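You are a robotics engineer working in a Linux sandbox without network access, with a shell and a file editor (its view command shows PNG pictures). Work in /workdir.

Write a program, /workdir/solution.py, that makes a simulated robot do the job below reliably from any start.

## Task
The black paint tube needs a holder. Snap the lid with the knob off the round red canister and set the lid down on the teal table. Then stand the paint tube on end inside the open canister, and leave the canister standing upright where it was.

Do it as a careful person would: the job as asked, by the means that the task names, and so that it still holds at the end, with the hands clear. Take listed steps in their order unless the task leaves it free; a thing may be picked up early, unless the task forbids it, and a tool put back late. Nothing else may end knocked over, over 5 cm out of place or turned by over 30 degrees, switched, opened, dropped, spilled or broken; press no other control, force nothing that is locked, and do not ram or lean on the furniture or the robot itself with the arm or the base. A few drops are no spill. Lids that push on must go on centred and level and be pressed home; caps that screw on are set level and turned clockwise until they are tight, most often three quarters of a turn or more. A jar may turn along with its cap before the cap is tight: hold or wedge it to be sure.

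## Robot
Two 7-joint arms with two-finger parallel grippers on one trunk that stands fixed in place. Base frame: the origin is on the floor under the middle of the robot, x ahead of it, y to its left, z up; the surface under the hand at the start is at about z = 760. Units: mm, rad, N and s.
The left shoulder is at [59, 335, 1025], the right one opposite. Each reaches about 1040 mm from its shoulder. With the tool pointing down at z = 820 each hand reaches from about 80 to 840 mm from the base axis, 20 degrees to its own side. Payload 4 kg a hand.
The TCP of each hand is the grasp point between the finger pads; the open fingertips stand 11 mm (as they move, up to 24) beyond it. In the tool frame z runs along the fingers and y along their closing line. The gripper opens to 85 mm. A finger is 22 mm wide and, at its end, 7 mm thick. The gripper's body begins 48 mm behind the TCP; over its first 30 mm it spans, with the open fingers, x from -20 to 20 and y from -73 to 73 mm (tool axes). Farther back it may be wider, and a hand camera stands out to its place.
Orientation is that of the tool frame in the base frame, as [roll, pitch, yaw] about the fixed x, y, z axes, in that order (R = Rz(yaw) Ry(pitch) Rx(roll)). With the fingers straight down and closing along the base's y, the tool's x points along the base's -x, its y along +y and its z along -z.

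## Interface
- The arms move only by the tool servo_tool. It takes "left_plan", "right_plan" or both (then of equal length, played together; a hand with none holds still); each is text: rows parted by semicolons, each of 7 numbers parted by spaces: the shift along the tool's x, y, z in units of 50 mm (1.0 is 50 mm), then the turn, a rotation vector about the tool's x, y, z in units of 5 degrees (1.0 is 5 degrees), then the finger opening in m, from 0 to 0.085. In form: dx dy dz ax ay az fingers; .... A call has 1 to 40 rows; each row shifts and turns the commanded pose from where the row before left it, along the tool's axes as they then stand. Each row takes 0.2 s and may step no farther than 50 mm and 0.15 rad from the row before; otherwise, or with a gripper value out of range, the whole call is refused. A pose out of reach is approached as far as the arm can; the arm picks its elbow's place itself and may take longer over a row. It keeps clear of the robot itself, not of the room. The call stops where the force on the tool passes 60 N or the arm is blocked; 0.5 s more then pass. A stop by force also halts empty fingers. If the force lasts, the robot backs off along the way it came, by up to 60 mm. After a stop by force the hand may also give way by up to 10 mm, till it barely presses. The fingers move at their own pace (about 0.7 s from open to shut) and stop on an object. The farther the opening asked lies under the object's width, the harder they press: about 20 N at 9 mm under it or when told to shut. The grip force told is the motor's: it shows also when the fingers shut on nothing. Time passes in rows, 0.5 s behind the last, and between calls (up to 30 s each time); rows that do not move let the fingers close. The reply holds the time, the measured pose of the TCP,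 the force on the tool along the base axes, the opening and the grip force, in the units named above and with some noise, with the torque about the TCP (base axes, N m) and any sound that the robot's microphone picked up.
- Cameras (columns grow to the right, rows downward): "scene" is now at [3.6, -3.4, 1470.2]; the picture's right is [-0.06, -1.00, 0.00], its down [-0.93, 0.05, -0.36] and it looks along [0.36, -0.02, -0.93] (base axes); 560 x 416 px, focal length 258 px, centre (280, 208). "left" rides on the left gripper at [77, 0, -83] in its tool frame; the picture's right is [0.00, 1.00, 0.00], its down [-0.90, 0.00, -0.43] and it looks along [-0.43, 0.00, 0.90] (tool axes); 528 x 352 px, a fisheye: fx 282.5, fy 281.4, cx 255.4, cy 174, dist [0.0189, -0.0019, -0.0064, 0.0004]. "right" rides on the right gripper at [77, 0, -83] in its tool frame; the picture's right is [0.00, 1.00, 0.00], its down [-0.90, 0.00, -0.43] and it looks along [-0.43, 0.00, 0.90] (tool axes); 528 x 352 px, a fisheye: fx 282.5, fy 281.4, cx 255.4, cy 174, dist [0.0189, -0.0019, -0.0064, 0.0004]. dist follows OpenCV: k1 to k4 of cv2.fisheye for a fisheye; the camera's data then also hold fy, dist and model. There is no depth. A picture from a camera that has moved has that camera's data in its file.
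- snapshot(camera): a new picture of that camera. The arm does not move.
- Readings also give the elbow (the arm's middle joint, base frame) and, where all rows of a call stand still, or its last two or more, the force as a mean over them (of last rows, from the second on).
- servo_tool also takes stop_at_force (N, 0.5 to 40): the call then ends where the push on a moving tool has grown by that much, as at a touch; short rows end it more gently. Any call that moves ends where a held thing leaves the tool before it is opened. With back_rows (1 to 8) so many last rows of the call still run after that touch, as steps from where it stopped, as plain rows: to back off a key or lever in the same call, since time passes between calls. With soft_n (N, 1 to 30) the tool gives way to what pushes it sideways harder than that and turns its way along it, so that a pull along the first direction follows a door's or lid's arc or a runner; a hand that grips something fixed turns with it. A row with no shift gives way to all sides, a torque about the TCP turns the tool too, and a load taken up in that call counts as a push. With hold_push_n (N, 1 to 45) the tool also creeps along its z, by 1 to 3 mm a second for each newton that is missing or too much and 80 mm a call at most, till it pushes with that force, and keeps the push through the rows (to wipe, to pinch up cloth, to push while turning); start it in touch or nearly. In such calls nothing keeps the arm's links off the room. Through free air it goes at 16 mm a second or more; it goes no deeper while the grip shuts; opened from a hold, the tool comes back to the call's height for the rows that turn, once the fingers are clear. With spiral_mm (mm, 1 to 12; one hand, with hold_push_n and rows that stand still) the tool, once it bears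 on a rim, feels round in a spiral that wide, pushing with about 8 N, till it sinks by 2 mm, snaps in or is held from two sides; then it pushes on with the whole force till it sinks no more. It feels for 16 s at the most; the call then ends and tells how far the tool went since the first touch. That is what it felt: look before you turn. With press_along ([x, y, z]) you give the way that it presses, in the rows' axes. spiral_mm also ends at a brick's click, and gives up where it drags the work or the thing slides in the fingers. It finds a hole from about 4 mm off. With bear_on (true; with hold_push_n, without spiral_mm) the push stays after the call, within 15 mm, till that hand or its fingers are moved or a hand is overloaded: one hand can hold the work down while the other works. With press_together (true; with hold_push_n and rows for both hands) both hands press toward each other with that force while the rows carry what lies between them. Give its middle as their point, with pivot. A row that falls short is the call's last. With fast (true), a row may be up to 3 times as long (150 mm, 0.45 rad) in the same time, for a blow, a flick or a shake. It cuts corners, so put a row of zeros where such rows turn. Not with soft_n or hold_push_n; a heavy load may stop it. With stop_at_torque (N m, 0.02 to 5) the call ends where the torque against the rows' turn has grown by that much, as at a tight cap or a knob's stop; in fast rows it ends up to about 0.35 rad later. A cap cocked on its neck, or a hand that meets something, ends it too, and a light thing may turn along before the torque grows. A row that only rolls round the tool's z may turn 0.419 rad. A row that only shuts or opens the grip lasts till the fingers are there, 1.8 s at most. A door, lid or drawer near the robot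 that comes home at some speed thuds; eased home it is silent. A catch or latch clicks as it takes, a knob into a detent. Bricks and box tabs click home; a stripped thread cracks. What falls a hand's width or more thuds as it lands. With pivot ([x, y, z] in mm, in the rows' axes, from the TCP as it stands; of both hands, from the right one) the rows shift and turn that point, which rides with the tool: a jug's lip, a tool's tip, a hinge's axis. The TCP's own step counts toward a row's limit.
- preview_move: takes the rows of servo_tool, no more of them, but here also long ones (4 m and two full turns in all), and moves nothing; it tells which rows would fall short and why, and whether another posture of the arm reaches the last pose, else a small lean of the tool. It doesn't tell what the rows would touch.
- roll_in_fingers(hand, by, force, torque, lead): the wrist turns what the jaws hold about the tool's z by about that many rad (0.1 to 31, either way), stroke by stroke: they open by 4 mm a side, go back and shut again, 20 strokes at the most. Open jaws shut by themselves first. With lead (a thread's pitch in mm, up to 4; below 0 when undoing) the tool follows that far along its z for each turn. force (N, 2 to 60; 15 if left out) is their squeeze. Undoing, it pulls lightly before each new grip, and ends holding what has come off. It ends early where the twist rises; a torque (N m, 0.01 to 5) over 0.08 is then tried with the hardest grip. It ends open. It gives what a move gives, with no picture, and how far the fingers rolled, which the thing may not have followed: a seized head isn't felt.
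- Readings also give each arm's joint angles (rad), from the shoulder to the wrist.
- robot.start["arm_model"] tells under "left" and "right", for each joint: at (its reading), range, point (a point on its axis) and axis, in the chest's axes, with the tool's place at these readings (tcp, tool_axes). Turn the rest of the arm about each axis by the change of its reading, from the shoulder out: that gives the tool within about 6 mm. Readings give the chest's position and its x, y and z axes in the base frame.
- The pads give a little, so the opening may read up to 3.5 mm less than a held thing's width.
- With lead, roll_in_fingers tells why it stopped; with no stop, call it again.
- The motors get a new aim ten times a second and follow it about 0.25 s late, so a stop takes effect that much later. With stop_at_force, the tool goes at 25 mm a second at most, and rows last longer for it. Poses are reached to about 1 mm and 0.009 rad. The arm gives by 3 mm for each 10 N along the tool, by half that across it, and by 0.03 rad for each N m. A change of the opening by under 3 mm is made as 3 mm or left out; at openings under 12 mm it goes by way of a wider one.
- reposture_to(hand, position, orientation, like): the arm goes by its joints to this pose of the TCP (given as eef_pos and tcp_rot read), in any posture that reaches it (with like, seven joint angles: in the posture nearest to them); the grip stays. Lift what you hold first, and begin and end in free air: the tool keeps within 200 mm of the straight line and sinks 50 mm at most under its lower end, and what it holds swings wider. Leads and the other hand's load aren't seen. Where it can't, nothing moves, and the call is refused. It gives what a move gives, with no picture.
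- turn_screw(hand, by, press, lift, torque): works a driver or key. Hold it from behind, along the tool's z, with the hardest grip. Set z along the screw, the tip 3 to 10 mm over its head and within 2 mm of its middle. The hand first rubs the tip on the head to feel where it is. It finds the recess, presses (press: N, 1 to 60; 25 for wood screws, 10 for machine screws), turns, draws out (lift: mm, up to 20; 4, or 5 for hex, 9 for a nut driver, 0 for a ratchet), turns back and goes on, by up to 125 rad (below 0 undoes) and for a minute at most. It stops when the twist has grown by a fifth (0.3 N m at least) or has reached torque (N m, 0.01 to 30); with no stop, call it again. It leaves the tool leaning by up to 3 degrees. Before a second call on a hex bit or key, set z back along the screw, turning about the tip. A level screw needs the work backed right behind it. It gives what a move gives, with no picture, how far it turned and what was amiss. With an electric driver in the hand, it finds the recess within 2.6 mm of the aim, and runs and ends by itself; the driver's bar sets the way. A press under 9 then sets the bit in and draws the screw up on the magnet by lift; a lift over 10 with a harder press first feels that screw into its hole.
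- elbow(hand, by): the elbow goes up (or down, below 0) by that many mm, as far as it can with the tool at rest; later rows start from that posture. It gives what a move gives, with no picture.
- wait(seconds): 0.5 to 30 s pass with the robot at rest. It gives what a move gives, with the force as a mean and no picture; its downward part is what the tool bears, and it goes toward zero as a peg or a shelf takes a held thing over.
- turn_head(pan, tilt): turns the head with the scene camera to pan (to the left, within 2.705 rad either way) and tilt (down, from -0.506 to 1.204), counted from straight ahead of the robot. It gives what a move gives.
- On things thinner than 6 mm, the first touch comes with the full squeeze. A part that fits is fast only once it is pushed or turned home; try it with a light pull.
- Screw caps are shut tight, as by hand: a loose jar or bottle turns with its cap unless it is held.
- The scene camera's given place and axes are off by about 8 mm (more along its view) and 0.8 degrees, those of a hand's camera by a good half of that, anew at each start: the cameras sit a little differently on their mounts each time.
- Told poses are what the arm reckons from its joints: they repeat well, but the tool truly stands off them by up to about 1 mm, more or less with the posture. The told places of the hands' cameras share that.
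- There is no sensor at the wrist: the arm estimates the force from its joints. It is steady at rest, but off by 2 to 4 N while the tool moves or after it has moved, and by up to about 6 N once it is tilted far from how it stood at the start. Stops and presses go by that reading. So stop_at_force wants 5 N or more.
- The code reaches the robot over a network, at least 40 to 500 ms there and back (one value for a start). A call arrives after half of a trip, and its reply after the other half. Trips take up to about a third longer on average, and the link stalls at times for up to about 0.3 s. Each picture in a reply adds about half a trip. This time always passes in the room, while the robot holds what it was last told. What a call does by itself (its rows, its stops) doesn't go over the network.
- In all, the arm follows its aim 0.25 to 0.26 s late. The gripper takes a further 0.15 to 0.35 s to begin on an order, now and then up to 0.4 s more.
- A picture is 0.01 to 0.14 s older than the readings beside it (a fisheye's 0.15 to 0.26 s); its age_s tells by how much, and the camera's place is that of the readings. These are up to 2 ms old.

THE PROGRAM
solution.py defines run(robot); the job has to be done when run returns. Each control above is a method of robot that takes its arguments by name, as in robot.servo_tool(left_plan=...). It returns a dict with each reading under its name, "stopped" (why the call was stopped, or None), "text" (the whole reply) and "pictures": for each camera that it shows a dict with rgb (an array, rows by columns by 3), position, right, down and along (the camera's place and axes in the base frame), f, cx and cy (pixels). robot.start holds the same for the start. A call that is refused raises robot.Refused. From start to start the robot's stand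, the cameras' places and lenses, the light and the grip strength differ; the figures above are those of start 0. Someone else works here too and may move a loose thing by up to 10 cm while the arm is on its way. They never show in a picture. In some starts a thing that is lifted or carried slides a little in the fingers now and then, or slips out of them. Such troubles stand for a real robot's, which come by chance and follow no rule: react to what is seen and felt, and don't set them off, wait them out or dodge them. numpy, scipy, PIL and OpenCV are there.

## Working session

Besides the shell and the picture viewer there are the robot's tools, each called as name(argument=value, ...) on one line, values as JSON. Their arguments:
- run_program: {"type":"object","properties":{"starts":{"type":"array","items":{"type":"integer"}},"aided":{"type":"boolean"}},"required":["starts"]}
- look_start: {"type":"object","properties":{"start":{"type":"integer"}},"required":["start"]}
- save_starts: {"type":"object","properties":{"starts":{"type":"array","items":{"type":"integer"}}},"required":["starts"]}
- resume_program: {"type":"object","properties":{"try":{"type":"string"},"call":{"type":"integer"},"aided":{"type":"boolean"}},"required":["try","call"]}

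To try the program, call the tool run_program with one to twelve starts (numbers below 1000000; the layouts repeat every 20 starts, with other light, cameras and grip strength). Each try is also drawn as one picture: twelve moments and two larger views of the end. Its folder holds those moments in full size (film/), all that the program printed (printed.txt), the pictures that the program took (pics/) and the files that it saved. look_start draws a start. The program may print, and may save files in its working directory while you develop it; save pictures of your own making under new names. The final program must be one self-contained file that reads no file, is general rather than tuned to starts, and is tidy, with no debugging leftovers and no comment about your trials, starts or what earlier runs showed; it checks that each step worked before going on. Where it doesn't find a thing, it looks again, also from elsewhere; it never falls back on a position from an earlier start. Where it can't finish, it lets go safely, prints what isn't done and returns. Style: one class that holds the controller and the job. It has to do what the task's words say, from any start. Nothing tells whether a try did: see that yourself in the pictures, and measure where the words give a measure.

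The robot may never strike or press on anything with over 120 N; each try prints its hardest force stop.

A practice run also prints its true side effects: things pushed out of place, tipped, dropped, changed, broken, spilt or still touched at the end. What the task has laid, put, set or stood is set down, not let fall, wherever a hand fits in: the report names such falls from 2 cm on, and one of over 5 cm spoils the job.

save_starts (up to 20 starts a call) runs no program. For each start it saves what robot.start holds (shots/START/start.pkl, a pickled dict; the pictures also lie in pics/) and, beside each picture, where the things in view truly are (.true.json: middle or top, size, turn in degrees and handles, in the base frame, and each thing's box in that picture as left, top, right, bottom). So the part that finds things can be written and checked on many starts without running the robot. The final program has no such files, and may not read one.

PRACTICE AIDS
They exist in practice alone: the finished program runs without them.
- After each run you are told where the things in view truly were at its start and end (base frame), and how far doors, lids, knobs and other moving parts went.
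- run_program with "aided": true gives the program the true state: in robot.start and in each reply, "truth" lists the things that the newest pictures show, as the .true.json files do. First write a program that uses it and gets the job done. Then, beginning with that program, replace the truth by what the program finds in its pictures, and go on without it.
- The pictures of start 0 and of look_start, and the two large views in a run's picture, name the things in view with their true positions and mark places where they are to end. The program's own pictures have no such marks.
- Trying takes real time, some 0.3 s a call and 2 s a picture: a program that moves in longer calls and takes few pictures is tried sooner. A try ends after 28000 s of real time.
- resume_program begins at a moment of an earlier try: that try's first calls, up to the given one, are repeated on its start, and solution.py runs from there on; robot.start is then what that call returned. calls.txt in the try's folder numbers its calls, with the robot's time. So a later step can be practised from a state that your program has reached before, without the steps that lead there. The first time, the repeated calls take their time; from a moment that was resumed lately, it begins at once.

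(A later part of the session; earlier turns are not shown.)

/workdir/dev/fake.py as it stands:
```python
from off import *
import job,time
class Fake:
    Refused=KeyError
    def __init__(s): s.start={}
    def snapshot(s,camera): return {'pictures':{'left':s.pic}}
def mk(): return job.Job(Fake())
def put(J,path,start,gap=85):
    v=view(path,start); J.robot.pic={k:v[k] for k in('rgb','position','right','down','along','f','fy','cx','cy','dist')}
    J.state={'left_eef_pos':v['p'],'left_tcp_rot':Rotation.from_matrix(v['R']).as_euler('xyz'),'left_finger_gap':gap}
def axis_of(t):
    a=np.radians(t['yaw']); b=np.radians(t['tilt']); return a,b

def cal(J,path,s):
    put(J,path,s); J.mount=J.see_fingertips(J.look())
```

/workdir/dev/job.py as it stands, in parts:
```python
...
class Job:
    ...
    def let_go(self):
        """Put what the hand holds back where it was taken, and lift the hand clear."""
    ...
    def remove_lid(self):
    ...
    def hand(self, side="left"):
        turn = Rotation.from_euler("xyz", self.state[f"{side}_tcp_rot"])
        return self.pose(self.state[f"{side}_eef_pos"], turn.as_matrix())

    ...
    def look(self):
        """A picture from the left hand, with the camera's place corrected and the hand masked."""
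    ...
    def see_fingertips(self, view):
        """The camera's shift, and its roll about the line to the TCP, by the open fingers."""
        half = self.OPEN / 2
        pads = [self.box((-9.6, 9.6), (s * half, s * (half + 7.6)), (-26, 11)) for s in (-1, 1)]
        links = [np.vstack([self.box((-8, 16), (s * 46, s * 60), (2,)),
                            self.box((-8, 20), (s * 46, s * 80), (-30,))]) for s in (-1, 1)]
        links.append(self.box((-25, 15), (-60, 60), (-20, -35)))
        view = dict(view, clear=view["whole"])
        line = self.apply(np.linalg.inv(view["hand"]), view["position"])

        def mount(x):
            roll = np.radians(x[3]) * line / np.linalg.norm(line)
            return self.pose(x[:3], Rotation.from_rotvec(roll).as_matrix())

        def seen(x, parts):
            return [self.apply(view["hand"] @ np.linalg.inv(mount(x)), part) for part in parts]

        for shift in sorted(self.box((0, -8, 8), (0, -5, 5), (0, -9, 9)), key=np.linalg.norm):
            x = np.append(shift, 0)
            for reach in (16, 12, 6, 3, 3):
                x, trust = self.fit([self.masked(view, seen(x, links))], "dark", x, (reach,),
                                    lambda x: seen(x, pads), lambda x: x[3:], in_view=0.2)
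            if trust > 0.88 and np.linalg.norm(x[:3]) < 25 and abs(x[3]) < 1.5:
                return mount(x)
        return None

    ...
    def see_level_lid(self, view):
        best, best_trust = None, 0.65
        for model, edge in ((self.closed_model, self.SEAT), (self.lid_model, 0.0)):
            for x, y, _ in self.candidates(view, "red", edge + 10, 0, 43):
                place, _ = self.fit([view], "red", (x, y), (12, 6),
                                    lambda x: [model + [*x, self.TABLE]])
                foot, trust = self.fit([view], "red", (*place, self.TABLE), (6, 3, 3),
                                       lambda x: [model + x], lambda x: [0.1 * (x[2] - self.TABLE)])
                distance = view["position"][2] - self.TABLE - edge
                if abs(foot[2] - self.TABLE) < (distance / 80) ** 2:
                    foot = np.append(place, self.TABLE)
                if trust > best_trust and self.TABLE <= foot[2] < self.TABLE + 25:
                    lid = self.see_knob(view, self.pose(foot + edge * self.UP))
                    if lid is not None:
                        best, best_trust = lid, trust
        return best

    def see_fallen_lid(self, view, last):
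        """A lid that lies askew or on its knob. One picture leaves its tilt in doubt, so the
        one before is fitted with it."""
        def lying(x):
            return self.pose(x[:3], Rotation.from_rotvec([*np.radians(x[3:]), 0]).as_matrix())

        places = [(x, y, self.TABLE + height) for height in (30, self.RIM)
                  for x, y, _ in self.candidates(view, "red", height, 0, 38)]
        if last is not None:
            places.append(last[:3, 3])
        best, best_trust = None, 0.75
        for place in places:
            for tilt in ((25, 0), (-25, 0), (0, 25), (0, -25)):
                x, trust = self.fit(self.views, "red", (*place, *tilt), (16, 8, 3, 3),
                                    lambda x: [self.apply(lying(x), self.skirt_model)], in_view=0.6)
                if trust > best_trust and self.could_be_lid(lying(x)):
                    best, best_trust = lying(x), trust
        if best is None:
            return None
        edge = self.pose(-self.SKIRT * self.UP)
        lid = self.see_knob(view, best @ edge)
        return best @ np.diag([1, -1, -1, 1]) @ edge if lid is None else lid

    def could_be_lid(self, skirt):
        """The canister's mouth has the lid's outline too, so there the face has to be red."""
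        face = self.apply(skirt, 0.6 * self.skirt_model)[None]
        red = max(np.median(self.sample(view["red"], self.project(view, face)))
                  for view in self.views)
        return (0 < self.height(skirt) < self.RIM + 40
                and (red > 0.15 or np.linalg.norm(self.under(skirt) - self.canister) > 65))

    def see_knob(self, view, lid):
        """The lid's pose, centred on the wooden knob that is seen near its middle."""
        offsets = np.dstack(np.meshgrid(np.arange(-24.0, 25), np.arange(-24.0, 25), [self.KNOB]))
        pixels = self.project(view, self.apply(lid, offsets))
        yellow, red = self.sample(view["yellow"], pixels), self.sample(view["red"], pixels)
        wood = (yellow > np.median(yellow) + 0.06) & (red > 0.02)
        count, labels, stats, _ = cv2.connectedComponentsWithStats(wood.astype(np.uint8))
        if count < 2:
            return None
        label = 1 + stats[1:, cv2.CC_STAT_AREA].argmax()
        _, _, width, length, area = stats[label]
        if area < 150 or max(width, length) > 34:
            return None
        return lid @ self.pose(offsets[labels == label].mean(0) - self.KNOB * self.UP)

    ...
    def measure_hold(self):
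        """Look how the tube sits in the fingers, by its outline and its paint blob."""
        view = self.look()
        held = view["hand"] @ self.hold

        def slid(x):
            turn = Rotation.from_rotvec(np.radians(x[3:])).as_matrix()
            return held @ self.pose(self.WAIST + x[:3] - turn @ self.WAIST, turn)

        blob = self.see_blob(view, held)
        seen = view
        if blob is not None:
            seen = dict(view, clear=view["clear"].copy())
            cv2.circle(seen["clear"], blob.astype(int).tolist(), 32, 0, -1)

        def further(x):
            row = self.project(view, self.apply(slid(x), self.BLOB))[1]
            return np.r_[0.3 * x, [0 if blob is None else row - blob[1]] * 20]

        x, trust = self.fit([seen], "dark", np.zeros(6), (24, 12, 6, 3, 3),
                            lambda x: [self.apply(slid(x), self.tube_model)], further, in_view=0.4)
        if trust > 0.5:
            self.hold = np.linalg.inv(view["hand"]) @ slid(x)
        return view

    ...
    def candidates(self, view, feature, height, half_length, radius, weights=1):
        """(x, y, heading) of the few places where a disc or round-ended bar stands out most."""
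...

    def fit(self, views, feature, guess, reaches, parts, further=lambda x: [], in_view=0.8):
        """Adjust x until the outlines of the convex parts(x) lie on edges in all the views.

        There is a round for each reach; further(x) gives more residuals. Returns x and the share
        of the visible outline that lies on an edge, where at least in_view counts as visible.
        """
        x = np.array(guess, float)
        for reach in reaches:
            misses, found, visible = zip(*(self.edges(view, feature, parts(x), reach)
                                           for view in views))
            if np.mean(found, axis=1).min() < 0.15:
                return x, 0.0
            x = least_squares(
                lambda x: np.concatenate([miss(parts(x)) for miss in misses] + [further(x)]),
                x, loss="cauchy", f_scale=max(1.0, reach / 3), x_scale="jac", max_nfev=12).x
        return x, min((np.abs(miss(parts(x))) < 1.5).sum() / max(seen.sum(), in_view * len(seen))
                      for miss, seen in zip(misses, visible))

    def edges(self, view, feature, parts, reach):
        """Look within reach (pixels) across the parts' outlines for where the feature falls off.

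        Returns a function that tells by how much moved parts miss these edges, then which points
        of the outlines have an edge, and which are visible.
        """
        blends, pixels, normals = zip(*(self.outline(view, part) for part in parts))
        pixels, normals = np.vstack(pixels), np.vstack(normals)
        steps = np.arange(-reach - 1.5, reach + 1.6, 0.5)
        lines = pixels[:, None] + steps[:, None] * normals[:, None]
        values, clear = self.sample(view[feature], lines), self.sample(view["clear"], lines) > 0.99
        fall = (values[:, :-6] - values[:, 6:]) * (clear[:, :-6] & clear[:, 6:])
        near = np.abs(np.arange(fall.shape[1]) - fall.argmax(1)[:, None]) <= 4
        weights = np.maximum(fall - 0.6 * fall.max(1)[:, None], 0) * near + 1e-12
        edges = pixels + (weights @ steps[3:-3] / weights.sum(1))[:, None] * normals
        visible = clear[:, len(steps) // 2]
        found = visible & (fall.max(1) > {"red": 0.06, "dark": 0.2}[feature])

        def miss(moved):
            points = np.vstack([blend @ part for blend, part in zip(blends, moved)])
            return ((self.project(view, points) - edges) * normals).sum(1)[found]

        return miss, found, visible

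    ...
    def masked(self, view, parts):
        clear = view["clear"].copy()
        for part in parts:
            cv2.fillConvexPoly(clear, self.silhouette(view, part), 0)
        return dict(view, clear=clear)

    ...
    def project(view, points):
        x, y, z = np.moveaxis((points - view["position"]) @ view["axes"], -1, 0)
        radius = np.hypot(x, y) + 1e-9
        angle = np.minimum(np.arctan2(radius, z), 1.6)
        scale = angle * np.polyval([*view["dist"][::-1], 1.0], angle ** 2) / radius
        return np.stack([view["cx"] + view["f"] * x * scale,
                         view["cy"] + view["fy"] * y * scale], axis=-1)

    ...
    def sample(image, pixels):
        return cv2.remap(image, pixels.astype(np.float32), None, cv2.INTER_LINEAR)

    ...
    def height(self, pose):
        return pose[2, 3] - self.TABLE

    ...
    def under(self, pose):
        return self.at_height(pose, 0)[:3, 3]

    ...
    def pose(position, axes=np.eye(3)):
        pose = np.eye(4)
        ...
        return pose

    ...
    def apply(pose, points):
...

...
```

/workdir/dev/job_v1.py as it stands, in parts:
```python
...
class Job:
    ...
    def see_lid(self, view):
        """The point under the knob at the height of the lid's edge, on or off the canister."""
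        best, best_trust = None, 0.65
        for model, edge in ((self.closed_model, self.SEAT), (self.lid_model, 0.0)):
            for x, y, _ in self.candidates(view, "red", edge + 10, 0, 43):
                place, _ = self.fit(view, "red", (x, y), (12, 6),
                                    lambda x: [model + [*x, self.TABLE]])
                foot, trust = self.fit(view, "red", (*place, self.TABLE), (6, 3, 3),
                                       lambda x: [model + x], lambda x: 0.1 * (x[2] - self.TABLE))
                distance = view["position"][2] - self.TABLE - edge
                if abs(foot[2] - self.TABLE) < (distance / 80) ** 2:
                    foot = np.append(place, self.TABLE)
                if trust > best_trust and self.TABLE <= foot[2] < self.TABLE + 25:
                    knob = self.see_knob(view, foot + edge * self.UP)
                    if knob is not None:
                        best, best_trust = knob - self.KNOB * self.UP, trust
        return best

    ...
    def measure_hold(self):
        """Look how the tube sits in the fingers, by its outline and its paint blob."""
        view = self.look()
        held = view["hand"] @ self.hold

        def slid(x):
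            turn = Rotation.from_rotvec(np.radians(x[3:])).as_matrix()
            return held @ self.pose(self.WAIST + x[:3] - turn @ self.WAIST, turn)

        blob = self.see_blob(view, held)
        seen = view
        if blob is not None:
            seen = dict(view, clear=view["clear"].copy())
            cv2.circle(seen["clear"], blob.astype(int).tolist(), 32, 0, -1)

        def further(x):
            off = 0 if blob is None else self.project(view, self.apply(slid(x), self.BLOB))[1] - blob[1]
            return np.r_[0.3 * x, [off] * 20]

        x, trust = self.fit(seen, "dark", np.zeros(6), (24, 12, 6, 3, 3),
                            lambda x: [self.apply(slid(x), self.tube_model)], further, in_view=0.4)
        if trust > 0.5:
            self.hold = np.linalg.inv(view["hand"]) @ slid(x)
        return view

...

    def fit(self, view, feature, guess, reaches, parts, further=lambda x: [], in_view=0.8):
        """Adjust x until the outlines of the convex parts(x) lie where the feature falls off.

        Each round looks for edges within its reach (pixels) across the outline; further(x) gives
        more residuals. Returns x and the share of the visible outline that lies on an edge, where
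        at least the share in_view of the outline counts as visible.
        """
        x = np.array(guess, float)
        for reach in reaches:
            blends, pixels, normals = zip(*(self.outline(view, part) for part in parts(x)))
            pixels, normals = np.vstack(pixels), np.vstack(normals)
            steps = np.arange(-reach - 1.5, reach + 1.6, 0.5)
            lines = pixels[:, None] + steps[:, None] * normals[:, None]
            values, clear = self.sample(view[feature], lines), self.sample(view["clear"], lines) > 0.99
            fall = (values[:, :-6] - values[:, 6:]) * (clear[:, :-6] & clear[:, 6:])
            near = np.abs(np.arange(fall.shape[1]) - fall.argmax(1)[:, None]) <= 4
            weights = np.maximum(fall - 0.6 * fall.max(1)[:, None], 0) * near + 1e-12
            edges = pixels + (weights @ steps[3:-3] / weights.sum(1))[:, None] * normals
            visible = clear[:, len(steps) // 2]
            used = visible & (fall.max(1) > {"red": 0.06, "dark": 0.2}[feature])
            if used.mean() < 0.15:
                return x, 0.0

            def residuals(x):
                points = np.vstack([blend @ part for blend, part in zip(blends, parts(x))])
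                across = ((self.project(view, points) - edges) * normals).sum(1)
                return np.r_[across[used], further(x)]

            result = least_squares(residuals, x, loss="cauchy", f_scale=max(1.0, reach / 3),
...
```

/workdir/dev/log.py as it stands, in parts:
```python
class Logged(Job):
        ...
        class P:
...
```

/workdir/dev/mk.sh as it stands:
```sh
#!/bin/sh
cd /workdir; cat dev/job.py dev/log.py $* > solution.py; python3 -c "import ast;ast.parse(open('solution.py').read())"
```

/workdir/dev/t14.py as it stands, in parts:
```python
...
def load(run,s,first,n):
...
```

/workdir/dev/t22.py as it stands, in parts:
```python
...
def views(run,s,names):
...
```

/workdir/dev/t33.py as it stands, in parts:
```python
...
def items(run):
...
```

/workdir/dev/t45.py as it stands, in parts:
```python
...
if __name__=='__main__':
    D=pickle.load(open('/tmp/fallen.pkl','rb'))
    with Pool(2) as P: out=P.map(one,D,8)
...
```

```bash
cd /workdir; python3 - <<'E'
import re
p='dev/job.py'; s=open(p).read()
def rep(a,b):
    global s
    assert s.count(a)==1,(s.count(a),a); s=s.replace(a,b)
a=s.index('    def see_fallen_lid'); b=s.index('    def see_knob')
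s=s[:a]+'''    def see_fallen_lid(self, view, last):
        """A lid that lies askew or on its knob."""
        places = [(x, y, self.TABLE + height) for height in (30, self.RIM)
                  for x, y, _ in self.candidates(view, "red", height, 0, 38)]
        if last is not None:
            places.append(last[:3, 3])
        best, best_trust = None, 0.7
        for place, tilt in product(places, ((30, 0), (-30, 0), (0, 30), (0, -30))):
            skirt, trust = self.fit_skirt(view, place, tilt)
            if trust > best_trust and self.could_be_lid(skirt):
                best, best_trust = skirt, trust
        if best is None:
            return None
        edge = self.pose(-self.SKIRT * self.UP)
        lid = self.see_knob(view, best @ edge)
        return best @ np.diag([1, -1, -1, 1]) @ edge if lid is None else lid

    def fit_skirt(self, view, place, tilt):
        """One picture leaves the tilt in doubt, so the one before is fitted with it. There the
        lid may seem to lie a little aside."""
        def lying(x):
            return self.pose(x[:3], Rotation.from_rotvec([*np.radians(x[3:5]), 0]).as_matrix())

        def now(x):
            return [self.apply(lying(x), self.skirt_model)]

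        def before(x):
            return [now(x)[0] + [*x[5:], 0]]

        x = np.array([*place, *tilt, 0.0, 0.0])
        for reach in (16, 8, 3, 3):
            miss, _, visible = self.edges(self.views[0], "red", before(x), reach)
            x, trust = self.fit(view, "red", x, (reach,), now,
                                lambda x: np.append(miss(before(x)), x[5:]), in_view=0.6)
            if not trust:
                break
        return lying(x), min(trust, self.share_on_edges(miss(before(x)), visible, in_view=0.6))

    def could_be_lid(self, skirt):
        """The canister's mouth has the lid's outline too, so there the face has to be red."""
        face = self.apply(skirt, 0.6 * self.skirt_model)[None]
        red = max(np.median(self.sample(view["red"], self.project(view, face)))
                  for view in self.views)
        return (0 < self.height(skirt) < self.RIM + 40 and skirt[2, 2] > 0.64
                and (red > 0.15 or np.linalg.norm(self.under(skirt) - self.canister) > 65))

'''+s[b:]
a=s.index('    def fit(self'); b=s.index('    def edges(')
s=s[:a]+'''    def fit(self, view, feature, guess, reaches, parts, further=lambda x: [], in_view=0.8):
        """Adjust x until the outlines of the convex parts(x) lie on edges in the view.

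        There is a round for each reach; further(x) gives more residuals. Returns x and the trust
        in it, which is the share of the outlines that lies on an edge.
        """
        x = np.array(guess, float)
        for reach in reaches:
            miss, found, visible = self.edges(view, feature, parts(x), reach)
            if found.mean() < 0.15:
                return x, 0.0
            x = least_squares(lambda x: np.append(miss(parts(x)), further(x)), x, loss="cauchy",
                              f_scale=max(1.0, reach / 3), x_scale="jac", max_nfev=12).x
        return x, self.share_on_edges(miss(parts(x)), visible, in_view)

    @staticmethod
    def share_on_edges(misses, visible, in_view):
        """Of the visible outline, where no less than the share in_view counts as visible."""
        return (np.abs(misses) < 1.5).sum() / max(visible.sum(), in_view * len(visible))

'''+s[b:]
s=s.replace('self.fit([view],','self.fit(view,').replace('self.fit([seen],','self.fit(seen,').replace('self.fit([self.masked(view, seen(x, links))],','self.fit(self.masked(view, seen(x, links)),')
open(p,'w').write(s)
E
grep -n "self.fit(" dev/job.py | cut -c1-110; awk 'length>100{print FILENAME":"FNR}' dev/job.py
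cat > dev/t48.py <<'E'
from fake import *
from multiprocessing import Pool
from collections import Counter
CAL={}
def one(d):
    run,c,p0,p1,lid,prevlid,can,ok=d; s=int(run.split('start')[1]); J=mk()
    if c not in CAL: cal(J,c,s); CAL[c]=J.mount
    J.mount=CAL[c]
    if J.mount is None: return None
    J.canister=np.array([*can[:2],760.])
    put(J,p0,s); J.look(); put(J,p1,s); view=J.look(); h=J.height(J.hand())
    r=J.see_fallen_lid(view,J.pose([lid[0]+5,lid[1]-5,lid[2]+10]) if h<200 else None)
    k=('close' if h<200 else 'far')+('-moved' if prevlid is None or np.abs(np.array(prevlid[:3])-lid[:3]).max()>3 else '')
    if r is None: return k,'none'
    e=J.apply(r,np.array([0,0,22.]))-lid[:3]; t=np.degrees(np.arccos(r[2,2]))
    return k,'ok' if np.linalg.norm(e[:2])<(6 if h<200 else 14) and abs(t-lid[3])<(10 if h<200 else 25) else 'bad' if np.linalg.norm(e)<30 else 'wrong thing'
D=pickle.load(open('/tmp/fallen.pkl','rb'))
with Pool(2) as P: print(sorted(Counter(o for o in P.map(one,D,8) if o).items()))
E
cd dev; OMP_NUM_THREADS=1 timeout 560 python3 t48.py
cat > x12.py <<'E'
class X(Logged):
    """takes the overturned lid over and over, at several heights"""
    def get_ready(s):
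        super().get_ready()
        s.let_go_at['lid']=s.hand(); s.canister=np.array([*s.known['canister'][:2],760.])
    def run(s):
        s.get_ready(); res={}
        for h in [51,54,57]*5:
            s.SKIRT_GRIP=h
            try: s.remove_lid(); r='ok'
            except s.troubles as e: r=str(e).split()[-3:]; r=' '.join(r); s.let_go()
            res.setdefault(h,[]).append((r,s.held_width))
        for h in res: print(h,res[h])
def run(robot): X(robot).run()
E
sh mk.sh dev/x12.py
```

```text
559:                x, trust = self.fit(self.masked(view, seen(x, links)), "dark", x, (reach,),
585:                place, _ = self.fit(view, "red", (x, y), (12, 6),
587:                foot, trust = self.fit(view, "red", (*place, self.TABLE), (6, 3, 3),
630:            x, trust = self.fit(view, "red", x, (reach,), now,
668:            place, trust = self.fit(view, "red", guess, (12, 6, 3, 3),
714:            x, trust = self.fit(view, "dark", guess, (12, 6, 3, 3),
753:        x, trust = self.fit(seen, "dark", np.zeros(6), (24, 12, 6, 3, 3),
784:            x, trust = self.fit(view, "dark", [0, 0, *lean], (24, 12, 6, 3, 3),
[(('close', 'bad'), 2), (('close', 'ok'), 91), (('close', 'wrong thing'), 4), (('close-moved', 'bad'), 1), (('close-moved', 'none'), 20), (('close-moved', 'ok'), 2), (('far', 'bad'), 1), (('far', 'none'), 1), (('far', 'ok'), 94), (('far', 'wrong thing'), 2), (('far-moved', 'bad'), 1), (('far-moved', 'none'), 16), (('far-moved', 'ok'), 6)]
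```

resume_program(try="058_start124", call=19, aided=true)

```text
start 124: the program ran to its end; ended at 728 s after 364 calls; force stops 0; side effects: none; picture: runs/079_start124/film.png
truly, at the start (base frame, mm): canister middle [370.0, 60.0, 800.0], turned 90.0 degrees; paint tube middle [329.0, -190.0, 775.0], turned 160.0 degrees; lid middle [370.0, 60.0, 848.0], turned 90.0 degrees; box lid middle [570.0, 300.0, 857.0], turned 102.0 degrees; stapler arm middle [369.0, 281.0, 801.0], turned to -0.0 degrees (shut 0.0, open 9.0); craft kit in cellophane middle [535.0, -131.0, 765.0], turned 66.0 degrees; craft kit in cellophane middle [554.0, -258.0, 768.0], turned 68.0 degrees; stapler middle [370.0, 280.0, 776.0], turned 110.0 degrees; gift box middle [570.0, 300.0, 808.0], turned 102.0 degrees; craft kit in cellophane middle [691.0, -177.0, 771.0], turned 66.0 degrees
truly, at the end (base frame, mm): canister middle [370.0, 59.0, 800.0], turned 90.0 degrees; paint tube middle [329.0, -190.0, 775.0], turned 160.0 degrees; oval tin top [370.0, 59.0, 764.0], turned 90.0 degrees; lid middle [541.0, 104.0, 782.0], turned -18.0 degrees; box lid middle [570.0, 300.0, 857.0], turned 102.0 degrees; gift box middle [570.0, 300.0, 808.0], turned 102.0 degrees; stapler arm middle [369.0, 281.0, 801.0], turned to -0.0 degrees (shut 0.0, open 9.0); craft kit in cellophane middle [535.0, -131.0, 765.0], turned 66.0 degrees; stapler middle [370.0, 280.0, 776.0], turned 110.0 degrees; paper gift bag middle [462.0, -564.0, 874.0]; paper gift bag middle [558.0, -556.0, 874.0]; craft kit in cellophane middle [691.0, -177.0, 771.0], turned 66.0 degrees; kitchen scale middle [920.0, 230.0, 769.0], turned 94.0 degrees; weighing tray middle [940.0, 45.0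, 770.0], turned -180.0 degrees; paper gift bag middle [484.0, -697.0, 874.0]; paper gift bag middle [637.0, -558.0, 874.0]
truly, parts that move: stapler arm turns from 0 (shut) to 9 (open) degrees: -0 at the start, -0 to -0 on the way, -0 at the end
51 [('from close by', 0.0), ('on the lid', 0.0), ('ok', 3.1), ('has slipped out', 2.9), ('has slipped out', 3.1)]
54 [('from close by', 0.0), ('ok', 2.9), ('ok', 2.9), ('ok', 3.1), ('has slipped out', 3.1)]
57 [('ok', 2.4), ('ok', 2.9), ('ok', 2.9), ('ok', 3.1), ('has slipped out', 1.9)]
```

```bash
cd /workdir; cp dev/job_v5.py solution.py; wc -l dev/job.py dev/job_v5.py dev/job_v6.py; cat dev/job.py | sed -n 1,420p
```

```text
   970 dev/job.py
   888 dev/job_v5.py
   953 dev/job_v6.py
  2811 total
"""Take the lid off the red canister, set it on the table and stand the paint tube in the canister.

The left arm does the work and sees through its hand camera. A thing is found by fitting the
outline of its model to the picture. Poses are 4 x 4 matrices in the base frame, lengths are in mm.
A step that goes wrong raises RuntimeError; the hand then lets go safely and the step starts anew.
"""
from itertools import product

import cv2
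import numpy as np
from scipy.optimize import least_squares
from scipy.spatial.transform import Rotation


class Job:
    TABLE = 760.0
    UP = np.array([0.0, 0.0, 1.0])
    ATTEMPTS = 6

    # Models, as rings of (place on the axis, offset along x, radius along x, radius along y).
    CANISTER = [(0, 0, 43, 43), (80, 0, 43, 43)]
    LID = [(0, 0, 45.5, 45.5), (11, 0, 45.5, 45.5), (14, 0, 43.5, 43.5), (26, 0, 8, 8)]
    TUBE = [(-69.3, -14.5, 1, 18), (-10, -6, 9.5, 17.3), (42, 0, 14.8, 15.2), (68, 1, 13, 13)]
    OVERTURNED_TUBE = [(-69.3, -14.5, 1, 18), (-10, -7.5, 9.5, 17.3), (42, 0, 14.8, 15.2),
                       (68, 5.8, 13, 13)]
    FLOOR = 4.0          # over the canister's foot: its floor,
    SEAT = 66.0          # the edge of the lid when it is on,
    RIM = 80.0           # and its rim
    SKIRT = 6.5          # over the lid's edge: the middle of its skirt,
    KNOB = 39.0          # its knob,
    KNOB_TOP = 44.0      # the knob's top,
    KNOB_GRIP = 49.0     # and the TCP when the fingertips reach the lid's dome
    SKIRT_GRIP = 51.0    # the TCP over the table when the lid lies on its knob and its rim
    CAP = np.array([0.0, 0.0, 69.5])       # points of the tube: z runs to the cap, x is its top
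    BLOB = np.array([10.5, 0.0, 42.0])     # the dried green paint behind the cap
    WAIST = np.array([1.0, 0.0, -27.5])    # where the fingers hold it, clear of the canister's rim
    CHEST = np.array([3.0, 0.0, 38.0])     # where they take it if they have no room at the waist
    TUBE_GRIP_DIP = np.radians(65)         # between the fingers and the tube
    HAND_SIDE = np.array([0.26, 0.97, 0.0])    # where the hand is, seen from the standing tube

    OPEN = 85.0
    REACH = 760.0
    SHOULDER = np.array([59.0, 335.0])
    OTHER_SHOULDER = np.array([59.0, -335.0])
    FAR_LOOK = 320.0     # the TCP's height over the table when it looks for a thing
    TURNING_HEIGHT = 250.0
    LOOKOUTS = [(350, 100), (350, -120), (520, 0), (520, 220), (330, 320)]
    HIGH_RANGE = (300, -160), (560, 350)    # where the hand can be held high over the table
    POSTURE = [-0.25, 0.4, -1.05, 1.5, 0.35, 1.45, 2.3]
    RIGHT_HAND_PARKED = (370.0, -460.0, 1200.0)
    MAP_PITCH = 4.0

    def __init__(self, robot):
        self.robot = robot
        self.state = robot.start
        self.troubles = (RuntimeError, ValueError, cv2.error, robot.Refused)
        self.opening = {"left": self.OPEN, "right": self.OPEN}
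        self.canister_model = self.solid(self.CANISTER)
        self.lid_model = self.solid(self.LID)
        self.skirt_model = self.solid(self.LID[:-1]) - self.SKIRT * self.UP
        self.closed_model = np.vstack([self.canister_model, self.lid_model + self.SEAT * self.UP])
        self.tube_model = self.solid(self.TUBE)
        self.overturned_tube_model = self.solid(self.OVERTURNED_TUBE)
        self.map = np.dstack(np.meshgrid(np.arange(100, 850, self.MAP_PITCH),
                                         np.arange(-520, 600, self.MAP_PITCH), indexing="ij"))
        self.mount = np.eye(4)   # takes the hand camera, in the tool frame, to where it truly sits
        self.views = []          # the last two pictures
        self.bare = None         # on the map: 1 where the table is bare, 0 where it is not
        self.canister = None     # the middle of the canister's foot
        self.tube_spot = None    # where the tube lay at first
        self.held = None         # the name of the thing that was taken last,
        self.held_width = 0.0    # its width,
        self.picked_at = None    # the hand's pose when it took it,
        self.hold = None         # and its pose in the tool frame while it is held
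        self.let_go_at = {}      # by name: the pose in which a thing last left the hand

    # ------------------------------------------------------------------ the job

    def run(self):
        """The tube's step looks for itself whether the canister is open, so it is tried even if
        a lid that has fallen could not be set down anew."""
        steps = {"setting the lid on the table": self.remove_lid,
                 "standing the paint tube in the canister": self.stand_tube}
        ready = self.persist(self.get_ready)
        undone = [name for name, step in steps.items() if not (ready and self.persist(step))]
        if undone:
            print(f"Not done: {'; '.join(undone)}.")
        else:
            print("Done: the lid lies on the table and the paint tube stands in the canister.")

    def persist(self, step):
        for _ in range(self.ATTEMPTS):
            try:
                step()
                return True
            except self.troubles as trouble:
                print(f"Setback: {trouble}")
                self.let_go()
        return False

    def let_go(self):
        """Put what the hand holds back where it was taken, and lift the hand clear."""
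        try:
            if self.hold is not None:
                self.rise(210)
                self.travel(self.shifted(self.picked_at, 40 * self.UP))
        except self.troubles as trouble:
            print(f"Setback while putting back: {trouble}")
        try:
            if self.hold is not None:
                self.move(self.at_height(self.hand(), 20), step=6, touch=6)
                self.release()
            self.rise(210)
        except self.troubles as trouble:
            print(f"Setback while letting go: {trouble}")

    def get_ready(self):
        right = self.hand("right")
        for place in ([*right[:2, 3], self.RIGHT_HAND_PARKED[2]], self.RIGHT_HAND_PARKED):
            if self.play(self.rows(self.pose(place, right[:3, :3]), side="right"), side="right"):
                raise RuntimeError("the right arm could not be moved out of the way")
        self.mount = self.search("outline of the fingers", self.see_fingertips)

    def remove_lid(self):
        lid, spot = self.find_lid_and_spot()
        if self.is_hemmed_in(lid):
            print("The lid is left where it fell on the table: the hand has no room there.")
            return
        self.take_lid(lid)
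        if self.is_on_table(lid):
            lid = self.set_lid_down(self.draw_lid_clear(spot), over=0)
        else:
            lid = self.set_lid_down(spot, over=self.RIM)
        lid = self.home_in("lid", lid, self.see_lid,
                           lambda seen: self.over(seen[:3, 3], self.KNOB_GRIP))
        if not self.is_on_table(lid):
            raise RuntimeError("the lid is not seen lying on the table")

    def find_lid_and_spot(self):
        """Map the table from over the lid, again if a close look finds the lid elsewhere."""
        lid = self.search("lid", self.see_lid, self.canister)
        for _ in range(self.ATTEMPTS):
            if self.canister is None or self.is_seated(lid):
                self.canister = self.under(lid)
            place = lid[:3, 3]
            spot = self.search("free spot", lambda view: self.see_free_spot(view, lid), place)
            if not self.is_hemmed_in(lid):
                lid = self.home_in("lid", lid, self.see_lid, self.lid_grip)
            if np.linalg.norm(lid[:3, 3] - place) < 30:
                return lid, spot
        raise RuntimeError("the lid does not stay in one place")

    def take_lid(self, lid):
        if self.is_knob_up(lid):
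            self.reach(self.lid_grip(lid), 50)
            self.confirm("lid", lid, self.see_knob, 6)
            self.grasp("lid", lid, 18.5, 25)
        else:
            self.reach(self.lid_grip(lid), 36)
            self.grasp("lid", lid, 0.6, 12)

    def draw_lid_clear(self, spot):
        """Take the held lid away from what it lies against, lest it lift an overhanging edge.
        Return the spot if the way there is bare, else the place that the lid has come to."""
        around = self.under(self.hand() @ self.hold) + self.disc(range(50, 90, 10))
        away = min(self.disc([20]), key=lambda away: self.share_not_bare(around + away))
        self.move(self.shifted(self.hand(), away + 5 * self.UP), step=5)
        here = (self.hand() + self.hand() @ self.hold)[:2, 3] / 2
        way = np.linspace(here, spot, 8)[:, None] + self.disc([60])[:, :2]
        return spot if self.share_not_bare(np.vstack(way)) < 0.03 else here

    def set_lid_down(self, spot, over):
        """Carry the lid over that height to the spot, and lower it until it touches."""
        def holding(place, height):
            return self.pose([*place, self.TABLE + height], self.picked_at[:3, :3])

        lid, start = self.hand() @ self.hold, self.hand()[:2, 3]
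        hang = self.KNOB_GRIP + (0 if self.is_knob_up(lid) else 20)
        end = spot + (start - lid[:2, 3]) / 2
        aside = start + (end - start) * 105 / max(np.linalg.norm(end - start), 105)
        clear = max(over + hang + 19, self.height(self.hand()) + 30)
        self.move(holding(start, clear), step=8)
        self.move(holding(aside, clear), step=25)
        touched = (self.move(holding(end, hang + 25), step=10, touch=8)
                   or self.move(holding(end, self.KNOB_GRIP - 12), step=3, touch=6))
        if not touched or self.height(self.hand()) > hang + 22:
            raise RuntimeError("the lid did not come down on the table")
        lid = self.hand() @ self.hold
        self.release()
        return lid

    def stand_tube(self):
        if "paint tube" in self.let_go_at and self.tube_is_in_canister():
            return
        self.find_canister()
        tube = self.take_tube()
        if self.lies_awkwardly(tube):
            self.lay_tube_anew()
            tube = self.take_tube()
        self.upend_tube(tube)
        self.put_tube_in()
        self.move(self.hand() @ self.pose([0, 0, -80]))
        if not self.tube_is_in_canister():
            raise RuntimeError("the paint tube is not seen standing in the canister")

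    def take_tube(self):
        """Pick the tube up and tell how it lay. One that has slipped may have landed on end."""
        last = self.let_go_at.get("paint tube")
        near = None if last is None else last[:3, 3]
        tube = None if near is None or self.is_lying(last) else self.find_tube_on_end(near)
        if tube is None:
            tube = self.search("paint tube", self.see_lying_tube, near)
            tube = self.search("paint tube", self.see_lying_tube, tube[:3, 3])
            tube = self.home_in("paint tube", tube, self.see_lying_tube, self.tube_grip)
        self.reach(self.tube_grip(tube), 60)
        if last is None:
            self.confirm("paint tube", tube, self.see_lying_tube, 7)
            self.tube_spot = tube[:2, 3]
        self.grasp("paint tube", tube, 24, 42)
        self.move(self.shifted(self.hand(), 30 * self.UP), step=10)
        return tube

    def lay_tube_anew(self):
        """Lay the held tube where it lay at first, turned to suit the slanted grip."""
        ways = [self.lying([*self.tube_spot, heading]) for heading in (-0.3, -1.1, 0.4, -1.8)]
        goal = min(ways, key=self.lies_awkwardly) @ np.linalg.inv(self.hold)
        self.travel(self.shifted(goal, 30 * self.UP))
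        if not self.move(self.shifted(goal, -10 * self.UP), step=3, touch=6):
            raise RuntimeError("the paint tube did not come down on the table")
        self.release()

    def upend_tube(self, tube):
        """Turn the held tube cap down about its middle, over the place where it lay. A turn that
        is too much for the wrist is made high over the table, by way of another posture."""
        goal, middle = self.holding_tube(self.RIM + 30, tube[:3, 3]), self.hold[:3, 3]
        preview = self.robot.preview_move(left_plan="; ".join(self.rows(goal, pivot=middle)))
        if self.turn_between(self.hand(), goal) > 2.4 or "fall short" in preview["text"]:
            self.travel(goal)
        else:
            self.move(goal, pivot=middle)

    def put_tube_in(self):
        """Lower the held tube, plumb and cap first, until it stands on the canister's floor."""
        for _ in range(self.ATTEMPTS):
            if not self.enter_canister():
                self.find_canister()
                continue
            self.move(self.holding_tube(self.FLOOR + 10))
            if self.move(self.holding_tube(self.FLOOR - 12), step=2, touch=5):
                self.measure_hold()
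                if self.turn_between(self.hand(), self.holding_tube(self.FLOOR)) < 0.06:
                    self.release()
                    return
        raise RuntimeError("the paint tube could not be brought down in the canister")

    def enter_canister(self):
        """Bring the held tube's cap into the canister; tell whether the canister was there."""
        self.travel(self.holding_tube(self.RIM + 30, self.canister - 170 * self.HAND_SIDE))
        self.measure_hold()
        self.move(self.holding_tube(self.RIM + 25), step=25)
        if not self.canister_is_below(self.measure_hold()):
            return False
        self.move(self.holding_tube(self.RIM + 25))
        touched = self.move(self.holding_tube(self.FLOOR + 15), step=5, touch=8)
        return not touched and self.canister_is_below(self.measure_hold())

    def find_canister(self):
        self.canister = self.search("open canister", self.see_canister, self.canister)

    def tube_is_in_canister(self):
        return self.find_cap(self.canister + self.FLOOR * self.UP, within=36, lean=0.7) is not None

    def find_tube_on_end(self, near):
        """The pose of a tube that stands free on the table, with the hand brought over it."""
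        cap = self.find_cap([near[0], near[1], self.TABLE], within=70, lean=0.25)
        if cap is None:
            return None
        tube = self.on_end(cap, 0)
        self.travel(self.shifted(self.tube_grip(tube), 80 * self.UP))
        return tube

    def find_cap(self, near, within, lean):
        """Look from the side for a tube on end, that near a point and with no more than that
        lean (rad); return the place of its cap."""
        tube = self.on_end(near, near[2] - self.TABLE)
        for back in (80, 220):
            self.travel(self.at_height(self.tube_grip(tube) @ self.pose([0, 0, -back]), 200))
            seen = self.see_standing_tube(self.look(), tube)
            if seen is not None and -seen[2, 2] > np.cos(lean):
                cap = self.apply(seen, self.CAP)
                if np.linalg.norm(cap - near) < within:
                    return cap
        return None

    # ------------------------------------------------------------------ poses of things and grips

    def is_knob_up(self, lid):
        return lid[2, 2] > 0

    def is_seated(self, lid):
        return self.is_knob_up(lid) and abs(self.height(lid) - self.SEAT) < 8

    def is_on_table(self, lid):
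        lowest = self.apply(lid, np.vstack([self.lid_model, self.KNOB_TOP * self.UP]))[:, 2].min()
        ring = lid[:3, 3] + self.disc([65])
        return lowest < self.TABLE + 8 and self.share_not_bare(ring) < 0.65

    def is_hemmed_in(self, lid):
        return self.is_on_table(lid) and self.crowding(self.lid_grip(lid)) > 0.03

    def crowding(self, grip):
        """How much of the table under the gripper is taken by other things."""
        outline = self.box(np.arange(-24, 25, 4), np.arange(-68, 69, 4), (0,))
        return self.share_not_bare(self.apply(grip, outline))

    def share_not_bare(self, points):
        cells = (points[None, :, :2] - self.map[0, 0]) / self.MAP_PITCH
        return np.mean(self.sample(self.bare, cells[..., ::-1]) < 0.1)

    def lid_grip(self, lid):
        """The hand's pose for holding the lid, turned to where it has most room: by the knob or,
        if that is underneath, by the skirt where it is plumb."""
        grips = []
        for yaw in np.radians(np.arange(-30, 150, 10)):
            back = [-np.cos(yaw), -np.sin(yaw), 0]
            if self.is_knob_up(lid):
                knob = self.apply(lid, self.KNOB_GRIP * self.UP)
                grips.append((self.pose(knob, self.axes(-lid[:3, 2], back)), 0.02 * abs(yaw)))
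                continue
            axes = self.axes(-self.UP, back)
            across = self.axes(lid[:3, 2], axes[:, 1])[:, 0]
            middle = self.under(lid) + max(self.height(lid) + 13.5, self.SKIRT_GRIP) * self.UP
            grips += [(self.pose(middle + side * across, axes),
                       0.02 * abs(yaw) + 5 * across[2] ** 2) for side in (-44.5, 44.5)]
        if self.is_seated(lid):
            return min(grips, key=lambda grip: grip[1])[0]
        return min(grips, key=lambda grip: grip[1] + self.crowding(grip[0]))[0]

    def is_lying(self, tube):
        return abs(tube[2, 2]) < 0.5

    def lies_awkwardly(self, tube):
        """Whether the slanted grip would be out of reach, or the canister or the other arm would
        be in its way."""
        towards = self.SHOULDER - tube[:2, 3]
        hand, wrist = (tube[:2, 3] - back * tube[:2, 2] for back in (45, 140))
        return self.is_lying(tube) and (tube[:2, 2] @ towards > 0.05 * np.linalg.norm(towards)
                                        or np.linalg.norm(hand - self.canister[:2]) < 130
                                        or np.linalg.norm(wrist - self.canister[:2]) < 100
                                        or np.linalg.norm(wrist - self.OTHER_SHOULDER) < 175)

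    def tube_grip(self, tube):
        """The hand's pose for holding the tube: slanted, so that the hand is clear of the table
        when the tube lies and clear of the canister when it stands. If it lies awkwardly:
        straight down, at the end that is farther from the canister."""
        dip, back, point = self.TUBE_GRIP_DIP, 12.5, self.WAIST
        if self.lies_awkwardly(tube):
            dip, back = np.pi / 2, 8.5
            point = max(self.WAIST, self.CHEST,
                        key=lambda point: np.linalg.norm(self.apply(tube, point) - self.canister))
        axes = self.axes([-np.sin(dip), 0, np.cos(dip)], [0, 0, -1])
        return tube @ self.pose(point - back * axes[:, 2], axes)

    def holding_tube(self, height, place=None):
        """The hand's pose that has the held tube plumb over the canister. Over another place
        the tube leans, so that it would come to lie on the table if it slipped."""
        if place is None:
            return self.on_end(self.canister, height) @ np.linalg.inv(self.hold)
        return self.on_end(place, height, lean=0.4) @ np.linalg.inv(self.hold)

    def lying(self, place):
        """The tube's pose when it lies on the table at (x, y, heading of its cap)."""
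        x, y, heading = place
        axes = self.axes([np.cos(heading), np.sin(heading), 0], self.UP)
        return self.pose([x, y, self.TABLE + 15], axes)

    def on_end(self, place, height, lean=0.015):
        """The tube's pose with its cap that high over the place, by default balanced on it."""
        axes = self.axes(lean * self.HAND_SIDE - self.UP, self.HAND_SIDE)
        return self.pose([place[0], place[1], self.TABLE + height] - axes @ self.CAP, axes)

    # ------------------------------------------------------------------ getting hold of things

    def search(self, name, see, near=None):
        """Look down from over the place where the thing was last, then from elsewhere."""
        for place in ([] if near is None else [near]) + self.LOOKOUTS:
            self.reposture(self.over(place, self.FAR_LOOK))
            found = see(self.look())
            if found is not None:
                return found
        raise RuntimeError(f"the {name} was not found")

    def home_in(self, name, thing, see, grip):
        """Hover over the thing until a close look agrees with the one before; return its pose."""
        for _ in range(self.ATTEMPTS):
            self.travel(self.shifted(grip(thing), 80 * self.UP))
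            seen = see(self.look(), thing)
            if seen is None:
                seen = self.search(name, see, thing[:3, 3])
            elif self.apart(grip(seen), grip(thing)) < 18:
                return seen
            thing = seen
        raise RuntimeError(f"the {name} could not be made out from close by")

    def reach(self, grip, opening):
        self.opening["left"] = opening
        self.move(self.shifted(grip, 45 * self.UP))
        if self.move(grip, step=5, touch=8):
            raise RuntimeError("the fingers met something on their way down")

    def confirm(self, name, thing, see, leeway):
        seen = see(self.look(), thing)
        if seen is None or self.apart(seen, thing) > leeway:
            raise RuntimeError(f"the {name} is not between the fingers")

    def grasp(self, name, thing, narrowest, widest):
        self.set_fingers(0.0)
        self.held_width = self.state["left_finger_gap"]
        if not narrowest < self.held_width < widest:
            self.release()
```

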